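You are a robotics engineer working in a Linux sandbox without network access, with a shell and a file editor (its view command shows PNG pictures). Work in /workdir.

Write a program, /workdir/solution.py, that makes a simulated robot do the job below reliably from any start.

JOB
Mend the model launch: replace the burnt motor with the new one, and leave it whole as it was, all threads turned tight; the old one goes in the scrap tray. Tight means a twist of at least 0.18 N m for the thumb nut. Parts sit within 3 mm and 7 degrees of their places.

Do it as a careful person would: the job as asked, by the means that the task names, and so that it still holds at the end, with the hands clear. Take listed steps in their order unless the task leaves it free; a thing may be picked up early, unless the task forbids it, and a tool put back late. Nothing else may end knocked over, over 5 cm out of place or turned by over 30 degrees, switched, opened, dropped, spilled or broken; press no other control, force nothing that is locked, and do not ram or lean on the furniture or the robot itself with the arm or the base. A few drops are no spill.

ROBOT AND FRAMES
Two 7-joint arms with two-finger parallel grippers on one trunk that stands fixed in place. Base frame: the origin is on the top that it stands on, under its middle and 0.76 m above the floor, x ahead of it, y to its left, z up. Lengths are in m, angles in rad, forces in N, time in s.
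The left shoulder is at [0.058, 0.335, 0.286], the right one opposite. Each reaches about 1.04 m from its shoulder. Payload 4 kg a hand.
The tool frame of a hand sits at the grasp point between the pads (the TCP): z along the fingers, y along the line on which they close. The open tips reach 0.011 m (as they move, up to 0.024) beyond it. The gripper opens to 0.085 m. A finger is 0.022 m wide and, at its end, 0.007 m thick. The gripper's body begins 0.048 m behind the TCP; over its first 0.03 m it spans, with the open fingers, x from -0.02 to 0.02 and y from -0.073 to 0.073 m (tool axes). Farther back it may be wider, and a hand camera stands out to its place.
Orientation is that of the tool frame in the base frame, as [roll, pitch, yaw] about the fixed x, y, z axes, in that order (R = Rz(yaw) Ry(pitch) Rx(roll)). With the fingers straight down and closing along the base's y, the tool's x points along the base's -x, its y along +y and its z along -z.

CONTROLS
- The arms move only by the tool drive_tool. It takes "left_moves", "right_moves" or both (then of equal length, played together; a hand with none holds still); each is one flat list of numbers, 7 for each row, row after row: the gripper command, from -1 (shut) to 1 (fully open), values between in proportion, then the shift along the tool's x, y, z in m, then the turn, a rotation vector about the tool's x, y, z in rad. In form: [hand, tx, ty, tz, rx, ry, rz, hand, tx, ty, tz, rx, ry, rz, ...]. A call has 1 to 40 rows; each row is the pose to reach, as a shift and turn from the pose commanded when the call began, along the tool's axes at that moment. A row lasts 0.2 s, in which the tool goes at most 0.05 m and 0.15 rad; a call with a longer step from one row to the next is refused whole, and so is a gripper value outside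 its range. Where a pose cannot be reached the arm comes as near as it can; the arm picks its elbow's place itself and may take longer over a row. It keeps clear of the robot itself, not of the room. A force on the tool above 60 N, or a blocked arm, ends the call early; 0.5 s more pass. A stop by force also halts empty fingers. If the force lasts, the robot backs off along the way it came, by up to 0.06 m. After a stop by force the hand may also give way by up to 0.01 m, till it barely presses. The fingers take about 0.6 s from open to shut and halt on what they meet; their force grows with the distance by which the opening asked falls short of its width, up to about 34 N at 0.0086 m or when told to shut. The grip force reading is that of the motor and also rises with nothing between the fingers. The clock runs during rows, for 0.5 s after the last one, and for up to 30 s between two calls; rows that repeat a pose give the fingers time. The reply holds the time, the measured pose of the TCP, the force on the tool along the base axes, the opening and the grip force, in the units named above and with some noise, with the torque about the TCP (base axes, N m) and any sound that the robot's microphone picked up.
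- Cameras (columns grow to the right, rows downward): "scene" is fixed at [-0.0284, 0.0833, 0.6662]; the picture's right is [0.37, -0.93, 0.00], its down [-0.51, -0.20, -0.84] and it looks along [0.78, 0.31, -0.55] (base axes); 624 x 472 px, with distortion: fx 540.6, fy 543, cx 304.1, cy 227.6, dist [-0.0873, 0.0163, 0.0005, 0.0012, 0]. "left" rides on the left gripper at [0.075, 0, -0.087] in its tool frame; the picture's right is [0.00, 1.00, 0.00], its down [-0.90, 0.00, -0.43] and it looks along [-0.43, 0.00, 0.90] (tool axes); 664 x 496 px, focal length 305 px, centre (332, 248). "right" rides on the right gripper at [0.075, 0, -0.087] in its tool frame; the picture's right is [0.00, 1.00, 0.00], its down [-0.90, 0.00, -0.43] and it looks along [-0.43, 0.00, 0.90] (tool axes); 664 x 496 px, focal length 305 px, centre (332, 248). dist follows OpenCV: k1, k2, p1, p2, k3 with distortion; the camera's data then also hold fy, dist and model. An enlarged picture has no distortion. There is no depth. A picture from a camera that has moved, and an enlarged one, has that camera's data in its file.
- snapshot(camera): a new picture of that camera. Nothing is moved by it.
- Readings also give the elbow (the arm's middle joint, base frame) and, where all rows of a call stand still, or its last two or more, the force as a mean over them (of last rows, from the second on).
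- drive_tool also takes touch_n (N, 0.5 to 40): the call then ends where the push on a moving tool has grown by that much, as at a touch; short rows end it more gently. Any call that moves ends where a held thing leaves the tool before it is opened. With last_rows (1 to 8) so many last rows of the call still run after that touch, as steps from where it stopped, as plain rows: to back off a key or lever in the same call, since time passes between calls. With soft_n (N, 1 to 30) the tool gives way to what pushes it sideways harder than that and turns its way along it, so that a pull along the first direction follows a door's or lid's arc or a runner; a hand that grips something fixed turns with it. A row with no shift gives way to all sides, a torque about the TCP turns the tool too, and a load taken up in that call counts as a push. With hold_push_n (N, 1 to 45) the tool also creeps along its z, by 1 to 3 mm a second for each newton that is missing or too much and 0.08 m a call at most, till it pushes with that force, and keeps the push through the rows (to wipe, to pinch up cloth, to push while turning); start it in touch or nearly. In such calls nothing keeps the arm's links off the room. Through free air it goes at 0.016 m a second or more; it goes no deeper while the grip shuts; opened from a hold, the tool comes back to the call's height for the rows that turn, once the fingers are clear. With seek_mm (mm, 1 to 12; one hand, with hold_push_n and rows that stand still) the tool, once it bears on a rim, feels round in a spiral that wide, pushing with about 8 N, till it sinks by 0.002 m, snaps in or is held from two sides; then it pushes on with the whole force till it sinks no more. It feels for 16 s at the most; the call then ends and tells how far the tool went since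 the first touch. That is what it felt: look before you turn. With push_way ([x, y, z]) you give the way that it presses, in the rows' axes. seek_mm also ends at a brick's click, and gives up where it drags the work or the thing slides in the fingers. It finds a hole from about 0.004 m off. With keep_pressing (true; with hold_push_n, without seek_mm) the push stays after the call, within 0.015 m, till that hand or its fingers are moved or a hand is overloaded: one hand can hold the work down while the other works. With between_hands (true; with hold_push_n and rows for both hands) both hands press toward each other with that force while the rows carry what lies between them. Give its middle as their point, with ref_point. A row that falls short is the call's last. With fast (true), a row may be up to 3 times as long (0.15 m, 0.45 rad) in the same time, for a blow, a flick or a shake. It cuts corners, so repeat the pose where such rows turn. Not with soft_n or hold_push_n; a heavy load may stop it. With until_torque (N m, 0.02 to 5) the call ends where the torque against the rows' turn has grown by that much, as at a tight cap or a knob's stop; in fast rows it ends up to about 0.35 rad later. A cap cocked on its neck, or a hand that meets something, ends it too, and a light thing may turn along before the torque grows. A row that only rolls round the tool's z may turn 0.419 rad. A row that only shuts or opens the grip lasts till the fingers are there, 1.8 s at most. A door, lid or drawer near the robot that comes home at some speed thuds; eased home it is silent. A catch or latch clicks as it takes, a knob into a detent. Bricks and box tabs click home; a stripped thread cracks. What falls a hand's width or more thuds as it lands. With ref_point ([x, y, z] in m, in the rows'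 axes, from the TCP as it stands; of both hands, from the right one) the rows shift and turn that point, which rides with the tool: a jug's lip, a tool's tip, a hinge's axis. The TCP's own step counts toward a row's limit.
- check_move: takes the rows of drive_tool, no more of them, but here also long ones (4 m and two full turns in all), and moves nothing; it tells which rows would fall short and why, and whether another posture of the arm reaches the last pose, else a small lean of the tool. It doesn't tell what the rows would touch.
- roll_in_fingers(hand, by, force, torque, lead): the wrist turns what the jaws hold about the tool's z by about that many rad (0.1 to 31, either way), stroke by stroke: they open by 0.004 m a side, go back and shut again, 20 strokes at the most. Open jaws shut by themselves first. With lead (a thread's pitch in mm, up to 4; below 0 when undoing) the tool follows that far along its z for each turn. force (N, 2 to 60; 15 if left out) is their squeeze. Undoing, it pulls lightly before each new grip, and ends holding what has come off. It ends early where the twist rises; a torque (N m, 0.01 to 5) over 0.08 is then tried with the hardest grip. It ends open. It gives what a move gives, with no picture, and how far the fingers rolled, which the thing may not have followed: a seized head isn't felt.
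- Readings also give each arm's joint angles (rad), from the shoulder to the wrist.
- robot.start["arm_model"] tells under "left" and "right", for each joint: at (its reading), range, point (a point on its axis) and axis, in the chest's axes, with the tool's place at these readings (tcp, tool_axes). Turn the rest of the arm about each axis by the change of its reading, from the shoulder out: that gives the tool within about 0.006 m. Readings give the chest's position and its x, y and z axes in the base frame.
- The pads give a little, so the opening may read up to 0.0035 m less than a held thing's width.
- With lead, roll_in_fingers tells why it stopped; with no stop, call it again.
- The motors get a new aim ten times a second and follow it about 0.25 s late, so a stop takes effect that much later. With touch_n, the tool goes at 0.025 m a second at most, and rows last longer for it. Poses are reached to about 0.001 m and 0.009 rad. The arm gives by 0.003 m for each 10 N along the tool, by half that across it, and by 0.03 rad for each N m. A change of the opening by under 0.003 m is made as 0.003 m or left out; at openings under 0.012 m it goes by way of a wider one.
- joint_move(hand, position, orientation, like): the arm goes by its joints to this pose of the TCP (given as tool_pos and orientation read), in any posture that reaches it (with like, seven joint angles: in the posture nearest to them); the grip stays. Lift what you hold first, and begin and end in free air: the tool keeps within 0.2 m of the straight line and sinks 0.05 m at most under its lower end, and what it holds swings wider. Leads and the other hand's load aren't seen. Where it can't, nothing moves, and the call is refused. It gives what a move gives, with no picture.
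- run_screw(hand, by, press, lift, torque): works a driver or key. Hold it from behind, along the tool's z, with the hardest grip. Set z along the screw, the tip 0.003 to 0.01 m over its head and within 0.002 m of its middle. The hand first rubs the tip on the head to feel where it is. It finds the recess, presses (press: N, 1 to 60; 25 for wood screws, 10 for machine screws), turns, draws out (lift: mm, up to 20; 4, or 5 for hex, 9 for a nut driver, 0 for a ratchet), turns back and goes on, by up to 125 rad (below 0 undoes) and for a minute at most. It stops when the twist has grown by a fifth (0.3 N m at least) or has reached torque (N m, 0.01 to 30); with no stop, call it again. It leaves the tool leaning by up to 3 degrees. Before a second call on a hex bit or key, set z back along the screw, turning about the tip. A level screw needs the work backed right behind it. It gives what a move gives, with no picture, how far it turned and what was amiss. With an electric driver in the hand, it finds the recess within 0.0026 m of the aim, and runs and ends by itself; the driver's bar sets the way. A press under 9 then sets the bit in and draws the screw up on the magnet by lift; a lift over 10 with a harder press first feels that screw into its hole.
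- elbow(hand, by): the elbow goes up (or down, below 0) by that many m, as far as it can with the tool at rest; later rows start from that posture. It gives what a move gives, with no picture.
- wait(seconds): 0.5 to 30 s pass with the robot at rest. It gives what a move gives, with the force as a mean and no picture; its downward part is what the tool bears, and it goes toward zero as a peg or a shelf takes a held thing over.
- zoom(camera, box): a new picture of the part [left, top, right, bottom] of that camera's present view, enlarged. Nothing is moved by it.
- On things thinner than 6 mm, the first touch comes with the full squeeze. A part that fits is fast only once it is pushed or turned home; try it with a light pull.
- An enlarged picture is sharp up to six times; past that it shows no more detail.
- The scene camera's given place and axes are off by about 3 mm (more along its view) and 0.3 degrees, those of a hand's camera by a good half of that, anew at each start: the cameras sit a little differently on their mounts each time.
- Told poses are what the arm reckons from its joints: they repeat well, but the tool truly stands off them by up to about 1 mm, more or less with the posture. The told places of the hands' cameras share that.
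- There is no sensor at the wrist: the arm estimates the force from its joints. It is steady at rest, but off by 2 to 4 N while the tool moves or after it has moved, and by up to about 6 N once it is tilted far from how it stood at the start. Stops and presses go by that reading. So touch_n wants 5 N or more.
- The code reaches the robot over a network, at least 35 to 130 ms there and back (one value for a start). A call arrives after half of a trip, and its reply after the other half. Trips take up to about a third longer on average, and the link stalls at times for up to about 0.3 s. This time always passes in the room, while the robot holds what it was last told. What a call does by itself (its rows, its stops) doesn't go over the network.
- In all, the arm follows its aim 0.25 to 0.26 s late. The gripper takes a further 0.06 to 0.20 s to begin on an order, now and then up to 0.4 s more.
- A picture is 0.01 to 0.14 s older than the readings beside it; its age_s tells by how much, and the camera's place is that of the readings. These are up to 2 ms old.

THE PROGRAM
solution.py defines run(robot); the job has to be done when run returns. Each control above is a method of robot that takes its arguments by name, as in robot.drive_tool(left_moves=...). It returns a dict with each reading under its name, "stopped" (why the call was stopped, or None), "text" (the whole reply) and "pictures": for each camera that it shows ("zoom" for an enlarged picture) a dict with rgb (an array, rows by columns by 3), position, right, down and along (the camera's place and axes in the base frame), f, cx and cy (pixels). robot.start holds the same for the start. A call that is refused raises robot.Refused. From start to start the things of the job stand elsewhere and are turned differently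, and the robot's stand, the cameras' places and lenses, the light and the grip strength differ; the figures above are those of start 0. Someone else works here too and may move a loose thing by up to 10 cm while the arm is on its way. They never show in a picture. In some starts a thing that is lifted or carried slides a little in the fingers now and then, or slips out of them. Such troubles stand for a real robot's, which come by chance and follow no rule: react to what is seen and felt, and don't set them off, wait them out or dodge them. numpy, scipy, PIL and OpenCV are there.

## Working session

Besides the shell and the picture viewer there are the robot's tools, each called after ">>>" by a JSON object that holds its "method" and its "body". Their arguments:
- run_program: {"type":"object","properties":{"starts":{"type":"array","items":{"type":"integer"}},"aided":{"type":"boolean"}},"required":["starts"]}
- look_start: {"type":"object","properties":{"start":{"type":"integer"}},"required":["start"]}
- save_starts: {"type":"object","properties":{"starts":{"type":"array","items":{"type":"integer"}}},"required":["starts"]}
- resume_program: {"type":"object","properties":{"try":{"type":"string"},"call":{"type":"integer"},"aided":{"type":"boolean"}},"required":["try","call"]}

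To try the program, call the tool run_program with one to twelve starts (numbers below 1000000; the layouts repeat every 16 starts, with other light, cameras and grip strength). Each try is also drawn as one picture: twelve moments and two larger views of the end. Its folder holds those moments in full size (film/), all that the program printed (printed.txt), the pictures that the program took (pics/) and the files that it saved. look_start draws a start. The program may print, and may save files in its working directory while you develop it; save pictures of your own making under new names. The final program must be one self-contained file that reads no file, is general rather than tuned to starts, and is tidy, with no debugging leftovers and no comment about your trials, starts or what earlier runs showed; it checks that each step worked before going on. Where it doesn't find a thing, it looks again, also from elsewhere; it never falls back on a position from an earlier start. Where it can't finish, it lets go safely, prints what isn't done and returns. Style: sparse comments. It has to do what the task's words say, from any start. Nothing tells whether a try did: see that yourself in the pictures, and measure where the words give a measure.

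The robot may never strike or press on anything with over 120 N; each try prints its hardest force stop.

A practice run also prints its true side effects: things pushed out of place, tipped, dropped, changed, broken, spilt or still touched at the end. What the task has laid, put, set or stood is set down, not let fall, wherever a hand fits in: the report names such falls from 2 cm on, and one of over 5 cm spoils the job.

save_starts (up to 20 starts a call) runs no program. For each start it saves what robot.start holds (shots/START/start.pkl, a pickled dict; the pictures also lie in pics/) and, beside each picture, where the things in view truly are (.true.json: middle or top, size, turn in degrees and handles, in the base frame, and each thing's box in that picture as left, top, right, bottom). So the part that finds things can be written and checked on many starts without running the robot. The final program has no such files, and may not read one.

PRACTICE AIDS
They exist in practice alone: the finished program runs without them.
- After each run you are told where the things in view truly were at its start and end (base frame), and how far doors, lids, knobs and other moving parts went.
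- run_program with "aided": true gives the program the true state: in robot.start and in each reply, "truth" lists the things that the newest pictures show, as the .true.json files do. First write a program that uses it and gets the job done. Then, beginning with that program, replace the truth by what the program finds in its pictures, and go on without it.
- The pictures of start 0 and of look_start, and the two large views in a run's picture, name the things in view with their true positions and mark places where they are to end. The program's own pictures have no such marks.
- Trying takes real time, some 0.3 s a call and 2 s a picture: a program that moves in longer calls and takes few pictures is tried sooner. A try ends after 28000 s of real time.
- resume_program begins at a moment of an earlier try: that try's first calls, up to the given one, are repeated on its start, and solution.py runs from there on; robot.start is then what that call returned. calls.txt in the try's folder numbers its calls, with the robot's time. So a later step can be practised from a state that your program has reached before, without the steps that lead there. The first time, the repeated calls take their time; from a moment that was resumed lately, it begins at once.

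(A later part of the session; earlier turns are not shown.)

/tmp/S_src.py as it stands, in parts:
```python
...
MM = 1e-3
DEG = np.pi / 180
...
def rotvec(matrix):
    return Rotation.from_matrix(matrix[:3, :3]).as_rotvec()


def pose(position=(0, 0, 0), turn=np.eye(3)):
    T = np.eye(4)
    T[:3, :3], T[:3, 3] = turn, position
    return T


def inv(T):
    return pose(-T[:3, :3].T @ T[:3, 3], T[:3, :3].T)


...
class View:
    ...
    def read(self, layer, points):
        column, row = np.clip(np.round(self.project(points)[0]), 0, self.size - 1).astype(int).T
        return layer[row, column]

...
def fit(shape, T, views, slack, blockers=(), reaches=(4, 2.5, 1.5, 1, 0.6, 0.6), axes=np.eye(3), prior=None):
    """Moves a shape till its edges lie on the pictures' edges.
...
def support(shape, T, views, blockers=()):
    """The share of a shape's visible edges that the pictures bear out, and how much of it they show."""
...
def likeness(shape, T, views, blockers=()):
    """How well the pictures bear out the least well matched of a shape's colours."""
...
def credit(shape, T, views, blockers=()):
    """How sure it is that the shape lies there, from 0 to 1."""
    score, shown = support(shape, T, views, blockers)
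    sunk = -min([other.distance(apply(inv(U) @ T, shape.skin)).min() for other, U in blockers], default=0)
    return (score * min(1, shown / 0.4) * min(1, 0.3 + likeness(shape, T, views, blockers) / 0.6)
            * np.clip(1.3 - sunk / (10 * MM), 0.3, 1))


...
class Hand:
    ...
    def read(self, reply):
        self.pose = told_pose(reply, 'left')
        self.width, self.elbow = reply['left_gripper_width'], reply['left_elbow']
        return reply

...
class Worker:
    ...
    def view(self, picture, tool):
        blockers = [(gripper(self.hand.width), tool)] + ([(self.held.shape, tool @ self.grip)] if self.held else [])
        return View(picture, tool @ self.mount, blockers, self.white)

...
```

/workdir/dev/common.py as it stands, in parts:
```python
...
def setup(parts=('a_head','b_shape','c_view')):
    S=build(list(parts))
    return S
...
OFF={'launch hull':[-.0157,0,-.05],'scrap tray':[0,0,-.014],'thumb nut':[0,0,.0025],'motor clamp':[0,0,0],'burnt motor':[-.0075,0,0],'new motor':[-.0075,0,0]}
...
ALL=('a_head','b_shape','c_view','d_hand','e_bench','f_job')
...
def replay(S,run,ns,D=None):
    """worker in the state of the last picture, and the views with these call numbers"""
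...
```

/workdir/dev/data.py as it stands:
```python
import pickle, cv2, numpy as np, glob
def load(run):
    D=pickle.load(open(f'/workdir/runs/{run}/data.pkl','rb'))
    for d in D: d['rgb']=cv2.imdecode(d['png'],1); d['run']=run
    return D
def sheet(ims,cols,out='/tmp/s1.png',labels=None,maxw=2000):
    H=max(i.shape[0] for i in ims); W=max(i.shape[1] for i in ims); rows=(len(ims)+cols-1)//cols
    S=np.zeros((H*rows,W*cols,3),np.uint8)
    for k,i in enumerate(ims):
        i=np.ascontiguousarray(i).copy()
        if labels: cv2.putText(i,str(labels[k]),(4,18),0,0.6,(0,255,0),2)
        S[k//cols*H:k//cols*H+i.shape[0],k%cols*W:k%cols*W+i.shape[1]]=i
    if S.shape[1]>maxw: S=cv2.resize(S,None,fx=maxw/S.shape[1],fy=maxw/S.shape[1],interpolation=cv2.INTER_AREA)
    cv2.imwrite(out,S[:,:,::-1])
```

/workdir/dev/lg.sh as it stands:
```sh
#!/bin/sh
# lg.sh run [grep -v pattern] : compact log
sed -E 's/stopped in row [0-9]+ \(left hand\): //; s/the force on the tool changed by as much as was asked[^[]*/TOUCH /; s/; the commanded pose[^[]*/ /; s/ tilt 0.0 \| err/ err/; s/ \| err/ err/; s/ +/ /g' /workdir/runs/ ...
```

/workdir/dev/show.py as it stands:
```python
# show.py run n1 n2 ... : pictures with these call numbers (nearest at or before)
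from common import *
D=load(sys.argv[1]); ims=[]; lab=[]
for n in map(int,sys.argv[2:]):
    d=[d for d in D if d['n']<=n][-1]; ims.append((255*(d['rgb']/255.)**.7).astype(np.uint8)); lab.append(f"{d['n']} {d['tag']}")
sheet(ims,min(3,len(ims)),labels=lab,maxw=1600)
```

```bash
cd /workdir/dev && cat lib.py && cat > t_feel.py <<'E'
from common import *
import glob,os
S=setup(ALL); MM=S.MM; DEG=S.DEG
for f in sorted(glob.glob('/workdir/runs/01[6789]_*/data.pkl')):
    run=f.split('/')[-2]; D=load(run); log=open(f[:-8]+'log.txt').read()
    import re
    ns=[int(m) for m in re.findall(r'#(\d+) +feel_grip',log)]
    for n in ns:
        if not [d for d in D if d['n']==n]: continue
        w,N,vs,ds=replay(S,run,[n],D); part=w.held; tool=w.hand.pose; view=vs[0]; view.blockers=view.blockers[:1]; g0=w.grip
        slack, axes = (3, 0.4, 2, 1.5, 8, 1.5), tool[:3, :3]
        T = S.fit(part.shape, tool @ w.grip, [view], slack, reaches=(3, 2, 1.2, 0.8, 0.5, 0.5), axes=axes)
        sure = S.credit(part.shape, T, [view]); t=ds[0]['truth'][part.name]
        err=lambda T:((T@S.inv(S.pose(OFF[part.name])))[:3,3]-t['centre'])*1e3
        mv=lambda T:(np.linalg.norm((T-tool@g0)[:3,3])*1e3,np.degrees(np.linalg.norm(S.rotvec(S.inv(tool@g0)@T))))
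        if sure<.65 or mv(T)[0]>3 or mv(T)[1]>6:
            print(run[4:],n,part.name,f'near {sure:.2f} moved %.1f %.0f'%mv(T),'err',err(T).round(1),'prior err',err(tool@g0).round(1),'sup %.2f %.2f like %.2f'%(*S.support(part.shape,T,[view]),S.likeness(part.shape,T,[view])),flush=True)
E
export OMP_NUM_THREADS=1 OPENBLAS_NUM_THREADS=1; timeout 550 python3 t_feel.py
```

```text
import sys, types, os; sys.path.insert(0,'/workdir/dev')
from data import *
def build(parts):
    m=types.ModuleType('S'); sys.modules['S']=m; src=''.join(open(f'/workdir/src/{p}.py').read() for p in parts)
    open('/tmp/S_src.py','w').write(src); exec(compile(src,'/tmp/S_src.py','exec'),m.__dict__); return m
def told(d,S):
    R=np.array([d['right'],d['down'],d['along']]).T; u,_,v=np.linalg.svd(R); return S.pose(d['position'],u@v)
def draw(S,view,items,blockers=(),gam=0.7,k=1,dots=True):
    im=(255*(view.rgb/255.)**gam).astype(np.uint8)
    if k!=1: im=cv2.resize(im,None,fx=k,fy=k,interpolation=cv2.INTER_CUBIC)
    im=np.ascontiguousarray(im)
    for shape,T,col in items:
        w,_=S.visible_edges(shape,T,view,blockers); P=S.apply(T,shape.points[w]); t=shape.tangents[w]@T[:3,:3].T*shape.spacing*0.25e-3
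        a=(view.project(P-t)[0]+0.5)*k-0.5; b=(view.project(P+t)[0]+0.5)*k-0.5
        for p,q in zip(a,b): cv2.line(im,tuple(np.int32(p*16)),tuple(np.int32(q*16)),col,1,cv2.LINE_AA,4)
    return im
start112 220 thumb nut near 0.94 moved 0.5 6 err [-0.8  0.9  0.2] prior err [-0.8  0.9 -0.3] sup 0.94 0.82 like 0.88
start116 124 burnt motor near 0.53 moved 1.5 1 err [0.2 0.1 0.7] prior err [-0.7  0.2 -0.7] sup 0.53 0.90 like 0.77
start117 84 thumb nut near 0.85 moved 3.5 7 err [-0.4  0.2 -0.2] prior err [-0.1 -0.3  3.3] sup 0.85 1.00 like 0.86
start117 129 burnt motor near 0.65 moved 1.0 1 err [0.2 0.2 0.7] prior err [-0.2  0.3 -0.4] sup 0.65 1.00 like 0.78
start118 120 burnt motor near 0.65 moved 0.7 1 err [0.4 0.5 1.1] prior err [-0.1  0.3  0.5] sup 0.65 1.00 like 0.88
start121 253 thumb nut near 0.89 moved 0.9 6 err [-0.5 -0.4 -0.3] prior err [-0.3 -0.4 -1.1] sup 0.89 0.82 like 0.80
start122 201 thumb nut near 0.94 moved 0.8 6 err [ 0.2 -0.3  0. ] prior err [-0.4 -0.7 -0.3] sup 0.94 0.82 like 0.77
start123 254 burnt motor near 0.63 moved 0.8 1 err [0.7 0.8 1.2] prior err [0.2 0.7 0.5] sup 0.63 1.00 like 0.90
start125 127 burnt motor near 0.57 moved 0.9 1 err [ 0.1 -0.3  1. ] prior err [-0.2 -0.3 -0. ] sup 0.57 1.00 like 0.79
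start126 725 motor clamp near 0.94 moved 3.0 3 err [-0.2 -0.5 -0.1] prior err [-0.5 -0.4  2.9] sup 0.94 1.00 like 0.91
start128 108 thumb nut near 0.81 moved 0.4 6 err [-0.   0.2 -0. ] prior err [-0.1 -0.3  0.1] sup 0.81 0.84 like 0.59
start128 144 thumb nut near 0.52 moved 0.7 3 err [0.1 0.1 0.7] prior err [ 0.  -0.3  0.1] sup 0.52 0.79 like 0.42
start128 309 new motor near 0.35 moved 0.6 8 err [ 0.1 -0.3  0.3] prior err [ 0.5 -0.   0.4] sup 0.37 1.00 like 0.39
start129 222 burnt motor near 0.61 moved 0.6 1 err [-0.3 -0.4 -0.1] prior err [-0.7 -0.7 -0.4] sup 0.61 1.00 like 0.97
start130 360 thumb nut near 0.98 moved 1.1 7 err [ 0.4  0.8 -1. ] prior err [ 0.9  1.7 -1.3] sup 0.98 0.83 like 1.00
start131 147 motor clamp near 0.70 moved 0.6 6 err [-0.3  0.2 -0.9] prior err [-0.5 -0.4 -1.1] sup 0.84 1.00 like 0.32
start131 383 thumb nut near 0.95 moved 1.1 7 err [ 0.3  0.6 -1.1] prior err [-0.5  0.7 -0.1] sup 0.95 0.83 like 1.00
start132 84 thumb nut near 0.92 moved 1.3 6 err [ 0.1 -0.2 -1.2] prior err [ 0.4 -0.5  0. ] sup 0.92 1.00 like 0.88
start132 172 burnt motor near 0.63 moved 4.2 4 err [-0.3 -0.2 -0.5] prior err [-0.3  0.3 -4.4] sup 0.63 0.97 like 0.66
start133 428 thumb nut near 0.68 moved 2.8 12 err [ 3.5  1.9 -4.1] prior err [ 5.2  1.  -2.2] sup 0.68 1.00 like 0.59
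start134 189 burnt motor near 0.64 moved 0.6 1 err [0.  0.2 0.8] prior err [-0.3  0.1  0.2] sup 0.64 1.00 like 0.89
start134 258 burnt motor near 0.65 moved 0.7 1 err [0.9 0.1 0.2] prior err [ 0.4 -0.  -0.5] sup 0.65 1.00 like 0.90
start134 317 new motor near 0.37 moved 1.2 1 err [ 0.4 -0.3 -0.1] prior err [0.4 0.4 0.9] sup 0.52 1.00 like 0.25
start136 98 thumb nut near 0.54 moved 1.2 3 err [-0.8 -0.2 -2.1] prior err [-1.5  0.7 -1.4] sup 0.54 1.00 like 0.92
start136 361 thumb nut near 0.97 moved 1.6 8 err [ 0.8  2.5 -0.1] prior err [ 1.2  3.9 -0.4] sup 0.97 0.85 like 1.00
start139 167 burnt motor near 0.64 moved 0.6 1 err [ 0.6 -0.3  0.6] prior err [ 0.2 -0.4  0.1] sup 0.64 1.00 like 0.88
start139 187 burnt motor near 0.59 moved 0.4 1 err [0.4 0.7 0.6] prior err [0.5 0.9 0.2] sup 0.59 1.00 like 0.81
start139 345 thumb nut near 0.90 moved 0.7 6 err [ 0.3 -0.6 -0. ] prior err [ 0.9 -0.6 -0.5] sup 0.90 0.82 like 0.85
start139 367 thumb nut near 0.38 moved 2.4 2 err [-0.6  0.5  0.8] prior err [-0.5 -0.9 -1.1] sup 0.50 0.78 like 0.27
start139 390 thumb nut near 0.86 moved 2.0 7 err [ 0.  -0.4 -1.7] prior err [ 0.4  1.  -0.3] sup 0.86 1.00 like 0.77
```

```bash
cd /workdir && awk '$1>=111 && $1<=117' runs/018_start142/readings.txt | sed -E 's/ q\[.*//' | cut -c1-200; dev/lg.sh 018_start142 180 | awk -F'#' '{split($2,a," "); if (a[1]>=150) print}' | grep -v "track_boat\|STOP drive_tool TOUCH\|ELBOW\|STOP elbow" | head -90
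```

```text
112 232.6 drive_tool [0.7052, 0.4615, 0.0884] [-3.141, 0.489, -1.833] F[0.0, -2.0, -2.5] T[0.57, -0.11, 0.25] w0.0359 g0.0
113 233.4 drive_tool [0.7038, 0.4608, 0.0882] [3.14, 0.489, -1.833] F[0.3, -1.8, -1.8] T[0.47, 0.0, 0.21] w0.0359 g0.0
114 235.8 drive_tool [0.7074, 0.4718, 0.0654] [3.14, 0.489, -1.833] F[1.3, -1.0, -2.7] T[0.18, 0.16, 0.23] w0.0359 g0.1
115 237.0 drive_tool [0.7082, 0.4689, 0.0718] [-3.138, 0.494, -1.831] F[-3.2, -5.7, 7.7] T[0.19, 0.18, 0.23] w0.0 g21.8
116 238.0 drive_tool [0.704, 0.4624, 0.0842] [3.142, 0.494, -1.831] F[-0.8, -1.2, -3.0] T[0.25, -0.09, 0.12] w0.0 g24.3
117 242.2 drive_tool [0.7413, 0.4855, 0.203] [-3.108, -0.035, -0.532] F[0.7, -0.5, -2.9] T[0.09, 0.1, 0.01] w0.0 g24.7
 306.2 #152 close_on -> width 30.0 grip (-0.3 0.0 18.6) credit 0.80 
 308.0 #153 put tray
 308.0 #154 feel_grip -> True 0.76 grip (0.6 0.0 18.4) at (750.9 502.5 67.4) yaw -4.8 tilt 1.5 err (0.4 0.9 1.6) tyaw -5.0 ttilt 0 
 310.9 #155 STOP drive_tool the held thing left the tool [0.8026, 0.4374, 0.0962] [-0.4, -0.4, -2.5] [-0.175, 1.028, -0.033, 0.915, -0.012, 0.88, 0.155] left joints allow a turn ab
 310.9 #155 recover Dropped('the part slipped out of the fingers')
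 312.2 #156 locate burnt motor
 320.2 #163 spot -> 0.67 at (805.7 480.1 41.7) yaw 4.2 tilt 122.4 err (-0.8 2.7 0.7) tyaw 4.0 ttilt 65 
 334.6 #169 spot -> 0.78 at (806.1 479.2 41.4) yaw 3.6 tilt 114.8 err (-0.4 1.6 0.4) tyaw 4.0 ttilt 65 
 334.6 #169 pick burnt motor (802.0 480.9 59.8) lean 8 wrist [ 76. -69.] width 48 open 57 gap 2.8
 352.3 #176 close_on -> width 47.7 grip (3.8 0.0 18.8) credit 0.81 
 353.7 #177 put tray
 353.7 #178 feel_grip -> True 0.77 grip (2.8 -0.1 18.7) at (804.9 478.6 56.7) yaw 4.1 tilt 116.7 err (-0.6 1.2 0.9) tyaw 4.0 ttilt 64 
 364.9 #183 lower -> True aim (888.8 341.5 16.8) lean 29 wrist [ 59. -55.] off (0.3 0.6 -0.3) 
 367.7 #185 locate burnt motor
 375.2 #190 spot -> 0.77 at (899.6 331.4 0.2) yaw 25.5 tilt 98.2 err (0.3 0.6 1.0) tyaw 25.0 ttilt 82 
 375.2 #190 bring new motor -> table ========
 375.2 #190 locate new motor
 384.4 #194 spot -> 0.91 at (563.1 280.5 -8.1) yaw -26.9 err (0.7 1.1 -0.1) tyaw -27.0 ttilt 0 
 384.4 #194 bring thumb nut -> table ========
 384.4 #194 locate thumb nut
 393.6 #198 spot -> 0.77 at (711.7 485.8 39.7) yaw 51.4 tilt 179.6 err (-0.2 0.9 0.2) tyaw -159.0 ttilt 180 
 393.6 #198 pick thumb nut (707.8 492.7 65.6) lean 17 wrist [ 63. -90.] width 27 open 36 gap 0.9
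 415.4 #204 close_on -> width 18.5 grip (-2.4 4.5 35.9) credit 0.84 
 416.5 #205 recover Trouble('it is caught on something')
 420.3 #208 locate thumb nut
 427.4 #213 spot -> 0.81 at (720.8 466.4 37.6) yaw -101.1 tilt 89.3 err (-0.7 0.2 -1.4) tyaw -95.0 ttilt 90 
 427.4 #213 pick thumb nut (723.3 463.3 56.3) lean 10 wrist [68. 83.] width 16 open 25 gap 1.3
 441.0 #222 close_on -> width 16.0 grip (0.4 -2.5 19.3) credit 0.76 
 442.4 #223 put table
 442.4 #224 feel_grip -> True 0.95 grip (0.1 -2.5 18.1) at (722.1 463.8 53.9) yaw -99.1 tilt 89.1 err (0.5 0.6 -0.1) tyaw -94.0 ttilt 89 
 448.4 #226 lower -> True aim (756.1 371.8 11.3) lean 5 wrist [68. 72.] off (0.3 0.3 -0.3) 
 451.9 #228 locate thumb nut
 458.2 #233 spot -> 0.94 at (753.6 371.7 -7.6) yaw -108.9 tilt 90.1 err (-0.0 0.9 -0.6) tyaw -109.0 ttilt 90 
 458.2 #233 bring new motor -> seat ========
 458.2 #233 locate new motor
 465.0 #237 spot -> 0.85 at (562.6 280.3 -8.8) yaw -27.3 err (0.3 0.9 -0.8) tyaw -27.0 ttilt 0 
 465.0 #237 pick new motor (562.6 280.3 7.9) lean 0 wrist [ 38. -21.] width 30 open 39 gap 4.4
 476.8 #242 close_on -> width 30.0 grip (0.5 0.0 16.8) credit 0.82 
 478.2 #243 put seat
 478.2 #244 feel_grip -> True 0.90 grip (1.2 -0.0 16.1) at (563.8 279.7 7.8) yaw -27.0 tilt 0.9 err (0.4 0.3 1.0) tyaw -27.0 ttilt 0 
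 485.6 #246 DRILL drop new motor (34.3 0.1 119.3)
 485.6 #246 recover Dropped('drill')
 487.0 #247 locate new motor
 496.6 #254 spot -> 0.87 at (746.1 500.8 45.7) yaw -3.2 err (-0.4 1.4 -0.3) tyaw -3.0 ttilt 0 
 496.6 #254 bring motor clamp -> seat ========
 496.6 #254 locate motor clamp
 507.0 #258 spot -> 1.11 at (655.4 369.8 -14.7) yaw 40.2 tilt 179.9 err (0.4 0.8 0.3) tyaw 40.0 ttilt 0 
 507.0 #258 pick motor clamp (655.4 369.8 5.7) lean 0 wrist [51. 37.] width 20 open 29 gap 3.7
 515.4 #263 close_on -> width 19.9 grip (-0.3 0.0 21.0) credit 0.99 
 516.8 #264 put seat
 516.8 #265 feel_grip -> True 0.99 grip (-0.4 -0.0 21.0) at (655.2 369.1 0.2) yaw 40.1 tilt 179.7 err (0.2 1.1 0.2) tyaw 40.0 ttilt 0 
 521.5 #267 DRILL drop motor clamp (-2.0 -18.3 130.4)
 521.5 #267 recover Dropped('drill')
 523.9 #269 locate motor clamp
 533.6 #276 spot -> 0.79 at (701.0 467.6 36.1) yaw -6.3 tilt 141.7 err (-0.0 0.6 0.1) tyaw -7.0 ttilt 40 
 533.6 #276 recover Stuck('the fingers find no room at the motor clamp')
 542.4 #277 locate motor clamp
 546.4 #281 spot -> 0.92 at (701.2 467.8 36.9) yaw -6.5 tilt 140.8 err (0.2 0.8 0.9) tyaw -7.0 ttilt 40 
 546.4 #281 recover Stuck('the fingers find no room at the motor clamp')
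 552.5 #282 bring thumb nut -> table ========
 552.5 #282 locate thumb nut
 557.2 #286 spot -> 0.88 at (754.0 372.4 -6.9) yaw -109.0 tilt 90.1 err (0.3 1.5 0.1) tyaw -109.0 ttilt 90 
 557.2 #286 bring motor clamp -> table ========
 557.2 #286 locate motor clamp
 564.4 #290 spot -> 0.91 at (701.2 467.7 36.5) yaw -6.4 tilt 141.0 err (0.2 0.7 0.5) tyaw -7.0 ttilt 40 
 564.4 #290 recover Stuck('the fingers find no room at the motor clamp')
 570.3 #291 locate motor clamp
 574.4 #295 spot -> 0.89 at (701.1 468.3 37.5) yaw -6.5 tilt 140.7 err (0.1 1.3 1.5) tyaw -7.0 ttilt 40 
 574.4 #295 recover Stuck('the fingers find no room at the motor clamp')
 580.7 #296 bring burnt motor -> tray ========
 580.7 #296 locate burnt motor
 587.2 #300 spot -> 0.83 at (900.1 331.9 -0.9) yaw 26.6 tilt 98.3 err (0.8 1.2 0.3) tyaw 25.0 ttilt 82 
 587.2 #300 bring new motor -> table ========
 587.2 #300 locate new motor
 595.2 #304 spot -> 0.95 at (746.4 501.1 46.1) yaw -3.2 tilt 0.1 err (-0.1 1.7 0.1) tyaw -3.0 ttilt 0 
 595.2 #304 pick new motor (744.9 501.2 62.8) lean 5 wrist [ 68. -18.] width 30 open 39 gap 1.2
 612.1 #313 close_on -> width 30.0 grip (0.1 0.0 17.1) credit 0.89 
 613.9 #314 put table
 613.9 #315 feel_grip -> True 0.88 grip (0.8 -0.0 16.8) at (747.0 500.9 66.8) yaw -2.7 tilt 1.1 err (0.5 1.5 1.0) tyaw -3.0 ttilt 0 
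 616.9 #317 DRILL drop new motor (24.9 -41.9 118.8)
 616.9 #317 recover Dropped('drill')
 619.3 #319 locate new motor
 629.3 #326 spot -> 0.76 at (743.9 501.8 52.4) yaw -5.7 tilt 114.9 err (-0.8 1.0 0.2) tyaw -6.0 ttilt 65 
 629.3 #326 pick new motor (742.1 500.1 69.5) lean 8 wrist [64. 35.] width 50 open 59 gap 2.6
 654.9 #334 close_on -> width 50.0 grip (-0.0 0.0 17.1) credit 0.88 
 656.3 #335 put table
 656.3 #336 feel_grip -> True 0.91 grip (0.3 -0.0 16.8) at (743.5 501.0 68.8) yaw -5.2 tilt 114.9 err (-0.1 1.3 1.6) tyaw -6.0 ttilt 65 
 664.9 #338 lower -> True aim (690.3 354.7 13.6) lean 24 wrist [42. 13.] off (0.0 0.0 -1.3) 
 667.5 #340 locate new motor
 674.9 #345 spot -> 0.85 at (693.5 343.1 -5.0) yaw -3.8 tilt 114.9 err (1.0 0.6 0.1) tyaw -4.0 ttilt 65 
```

```bash
cd /workdir && cat runs/018_start128/log.txt | awk -F'#' '{split($2,a," "); if (a[1]>=360 && a[1]<=392) print}' | grep track_boat | cut -c1-200; cd dev; export OMP_NUM_THREADS=1 OPENBLAS_NUM_THREADS=1; python3 show.py 018_start128 364 366 368 370 372 374
```

```text
(no output)
```

View /tmp/s1.png

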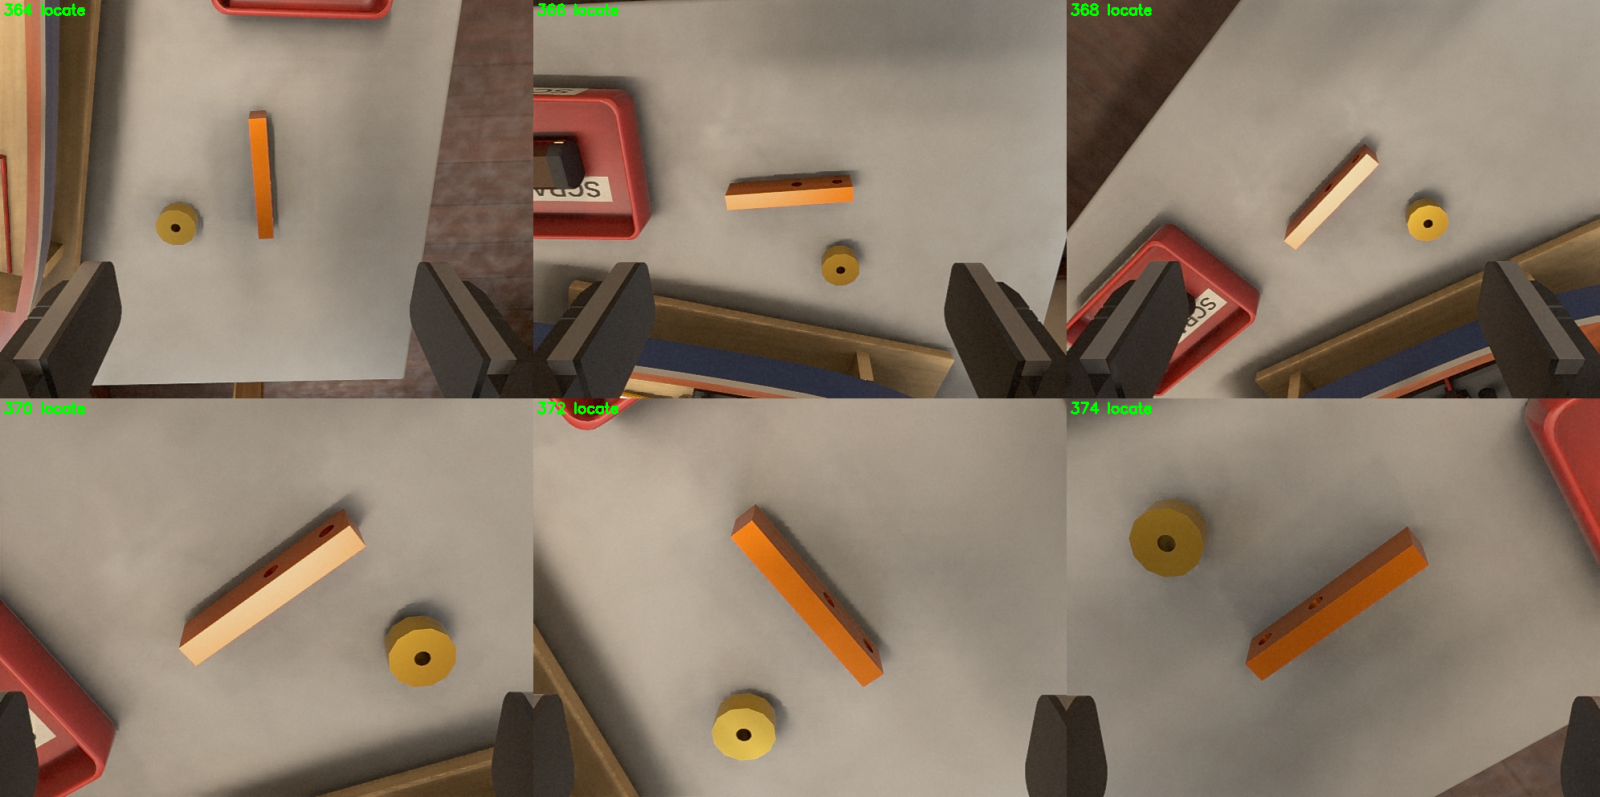

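```bash
cd /workdir && grep track_boat runs/018_start128/log.txt | awk -F'#' '{split($2,a," "); if (a[1]>=330 && a[1]<=420) print}' | cut -c1-200; grep -h "track_boat -> True" runs/01[678]*/log.txt | awk '{for(i=1;i<=NF;i++) if($i=="True"){print $(i+1), $(i+2)}}' | sort | uniq -c | awk '{printf "%s %s:%s  ", $2,$3,$1}'
```

```text
 661.9 #330    track_boat -> True n1 0.79 at (721.4 479.8 -19.9) yaw -16.6 tilt 0.0 | err (-0.5 0.3 0.1) tyaw -17.0 ttilt 0 
 678.5 #342    track_boat -> True n2 0.84 at (721.6 479.7 -20.5) yaw -16.6 tilt 0.0 | err (-0.4 0.2 -0.5) tyaw -17.0 ttilt 0 
 698.8 #349    track_boat -> True n1 0.93 at (661.1 373.6 -20.7) yaw -24.7 tilt 0.0 | err (-61.6 -108.0 -0.7) tyaw -17.0 ttilt 0 
n1 0.67:1  n1 0.69:1  n1 0.74:1  n1 0.75:2  n1 0.76:5  n1 0.77:11  n1 0.78:15  n1 0.79:11  n1 0.80:8  n1 0.81:22  n1 0.82:21  n1 0.83:24  n1 0.84:24  n1 0.85:29  n1 0.86:29  n1 0.87:18  n1 0.88:7  n1 0.89:3  n1 0.90:1  n1 0.93:1  n2 0.59:2  n2 0.61:1  n2 0.64:1  n2 0.65:1  n2 0.67:1  n2 0.70:1  n2 0.71:1  n2 0.72:3  n2 0.73:6  n2 0.74:5  n2 0.75:5  n2 0.76:3  n2 0.77:2  n2 0.78:10  n2 0.79:5  n2 0.80:8  n2 0.81:14  n2 0.82:6  n2 0.83:18  n2 0.84:22  n2 0.85:29  n2 0.86:32  n2 0.87:21  n2 0.88:18  n2 0.89:11  n2 0.90:5  n2 0.91:3  n3 0.57:1  n3 0.59:2  n3 0.60:1  n3 0.61:2  n3 0.62:3  n3 0.63:3  n3 0.64:2  n3 0.65:3  n3 0.66:4  n3 0.67:1  n3 0.68:5  n3 0.69:5  n3 0.70:5  n3 0.71:5  n3 0.72:10  n3 0.73:4  n3 0.74:5  n3 0.75:7  n3 0.76:6  n3 0.77:13  n3 0.78:8  n3 0.79:8  n3 0.80:11  n3 0.81:8  n3 0.82:2  n3 0.83:3  n3 0.84:7  n3 0.85:2  
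```

```bash
cd /workdir && python3 - <<'E'
import glob,re,numpy as np
for f in sorted(glob.glob('runs/01[678]_*/log.txt')):
    L=open(f).read()
    z={k:[float(m) for m in re.findall(r'track_boat -> True %s \S+ at \(\S+ \S+ (\S+)\)'%k,L)] for k in('n1','n2','n3')}
    print(f[5:17],'survey %.1f'%(z['n3'][0]+20),' '.join('%s %.1f'%(k,np.median(v)+20) for k,v in z.items() if v))
E
cd dev; cat > /tmp/x.py <<'E'
import sys; sys.path.insert(0,'/workdir/dev')
from common import *
S=setup(ALL)
for run,n in (('018_start129',290),('018_start132',240),('018_start142',283)):
    D=load(run); d=[d for d in D if d['n']>=n and d['poses']['motor clamp'] is not None][0]
    T=S.inv(d['poses']['launch'])@d['poses']['motor clamp']; print(run,d['n'],T[:3,3]*1e3,'x',T[:3,0],'y',T[:3,1])
E
python3 /tmp/x.py; cd ..;  grep -n "no room" runs/018_start{129,132,142}/log.txt | grep recover | cut -c1-100 | head -20
```

```text
016_start112 survey 0.1 n1 0.8 n2 0.4 n3 0.1
016_start113 survey -0.6 n1 0.0 n2 -0.4 n3 -0.5
016_start114 survey -2.3 n1 -0.4 n2 -0.9 n3 -2.1
016_start115 survey -0.3 n1 0.4 n2 0.1 n3 -0.1
016_start116 survey -1.5 n1 -0.6 n2 -1.1 n3 -1.3
016_start117 survey -1.5 n1 -0.2 n2 -0.7 n3 -1.3
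017_start118 survey -0.4 n1 -0.2 n2 -0.4 n3 -0.4
017_start119 survey -0.5 n1 0.1 n2 0.0 n3 -0.4
017_start120 survey -0.3 n1 -0.5 n2 -0.6 n3 -0.3
017_start121 survey -1.5 n1 -0.6 n2 -1.1 n3 -1.2
017_start122 survey -0.2 n1 -0.1 n2 0.0 n3 -0.2
017_start123 survey -1.1 n1 0.0 n2 -0.4 n3 -0.8
017_start124 survey -0.8 n1 -0.3 n2 -0.6 n3 -0.8
017_start125 survey -1.4 n1 -0.6 n2 -1.2 n3 -1.2
017_start126 survey -1.1 n1 -0.2 n2 -0.7 n3 -1.1
017_start127 survey -1.3 n1 0.4 n2 0.3 n3 -0.9
018_start128 survey -0.5 n1 -0.1 n2 -0.2 n3 -0.3
018_start129 survey -0.7 n1 -0.9 n2 -1.2 n3 -1.2
018_start130 survey -1.9 n1 -0.2 n2 -0.5 n3 -0.5
018_start131 survey -1.0 n1 -0.7 n2 -1.0 n3 -0.7
018_start132 survey -2.6 n1 -1.5 n2 -1.1 n3 -1.8
018_start133 survey -0.4 n1 -0.1 n2 0.0 n3 -0.2
018_start134 survey -1.3 n1 -0.4 n2 -0.8 n3 -0.9
018_start136 survey -0.8 n1 -0.4 n2 -0.5 n3 -0.5
018_start139 survey -0.4 n1 0.0 n2 -0.3 n3 -0.3
018_start142 survey 0.0 n1 0.4 n2 0.3 n3 0.1
runs/018_start129/log.txt:65: 329.9 #164   recover Stuck('the fingers find no room at the motor clam
runs/018_start129/log.txt:70: 344.9 #170   recover Stuck('the fingers find no room at the motor clam
runs/018_start129/log.txt:108: 515.7 #240   recover Stuck('the fingers find no room at the motor cla
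runs/018_start129/log.txt:113: 527.6 #246   recover Stuck('the fingers find no room at the motor cla
runs/018_start129/log.txt:123: 549.9 #256   recover Stuck('the fingers find no room at the motor cla
runs/018_start129/log.txt:128: 560.8 #262   recover Stuck('the fingers find no room at the motor cla
runs/018_start129/log.txt:140: 608.0 #276   recover Stuck('the fingers find no room at the motor cla
runs/018_start129/log.txt:145: 620.1 #282   recover Stuck('the fingers find no room at the motor cla
runs/018_start132/log.txt:40: 249.5 #125   recover Stuck('the fingers find no room at the motor clam
runs/018_start132/log.txt:45: 262.9 #131   recover Stuck('the fingers find no room at the motor clam
runs/018_start132/log.txt:80: 405.5 #191   recover Stuck('the fingers find no room at the motor clam
runs/018_start132/log.txt:85: 416.4 #197   recover Stuck('the fingers find no room at the motor clam
runs/018_start132/log.txt:95: 436.4 #207   recover Stuck('the fingers find no room at the motor clam
runs/018_start132/log.txt:100: 446.9 #213   recover Stuck('the fingers find no room at the motor cla
runs/018_start132/log.txt:112: 475.3 #227   recover Stuck('the fingers find no room at the motor cla
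runs/018_start132/log.txt:117: 486.6 #233   recover Stuck('the fingers find no room at the motor cla
runs/018_start142/log.txt:130: 533.6 #276   recover Stuck('the fingers find no room at the motor cla
runs/018_start142/log.txt:135: 546.4 #281   recover Stuck('the fingers find no room at the motor cla
runs/018_start142/log.txt:145: 564.4 #290   recover Stuck('the fingers find no room at the motor cla
runs/018_start142/log.txt:150: 574.4 #295   recover Stuck('the fingers find no room at the motor claTraceback (most recent call last):
  File "/tmp/x.py", line 5, in <module>
    D=load(run); d=[d for d in D if d['n']>=n and d['poses']['motor clamp'] is not None][0]
                   ~~~~~~~~~~~~~~~~~~~~~~~~~~~~~~~~~~~~~~~~~~~~~~~~~~~~~~~~~~~~~~~~~~~~~^^^
IndexError: list index out of range
```

```bash
cd /workdir/dev; cat > /tmp/x.py <<'E'
import sys; sys.path.insert(0,'/workdir/dev')
from common import *
S=setup(ALL)
for run,n in (('018_start129',172),('018_start129',248),('018_start132',133),('018_start132',199),('018_start142',283)):
    D=load(run); d=[d for d in D if d['n']>=n and d['poses']['motor clamp'] is not None][0]
    T=S.inv(d['poses']['launch'])@d['poses']['motor clamp']; print(run,d['n'],T[:3,3]*1e3,'x',T[:3,0],'y',T[:3,1])
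E
python3 /tmp/x.py; python3 show.py 018_start129 168 170 && cp /tmp/s1.png /tmp/a.png;  python3 show.py 018_start132 129 131 && cp /tmp/s1.png /tmp/b.png; python3 show.py 018_start142 279 281; python3 -c "
import cv2,numpy as np
ims=[cv2.imread(f) for f in('/tmp/a.png','/tmp/b.png','/tmp/s1.png')]; im=np.vstack(ims); cv2.imwrite('/tmp/s1.png',cv2.resize(im,None,fx=.8,fy=.8))"
```

```text
018_start129 174 [-18.63 -37.15  55.57] x [ 1.   -0.02 -0.  ] y [-0. -0. -1.]
018_start129 250 [-18.49 -37.64  56.64] x [ 1.   -0.02  0.  ] y [-0.   -0.07 -1.  ]
018_start132 135 [ -7.6  -33.14  49.84] x [ 1.   -0.03 -0.02] y [-0.03 -1.   -0.03]
018_start132 201 [ -0.97 -32.43  50.91] x [ 1.   -0.03 -0.01] y [ 0.03  1.   -0.02]
018_start142 284 [ -7.46 -36.33  56.34] x [ 1.   -0.05  0.  ] y [-0.04 -0.77  0.63]
```

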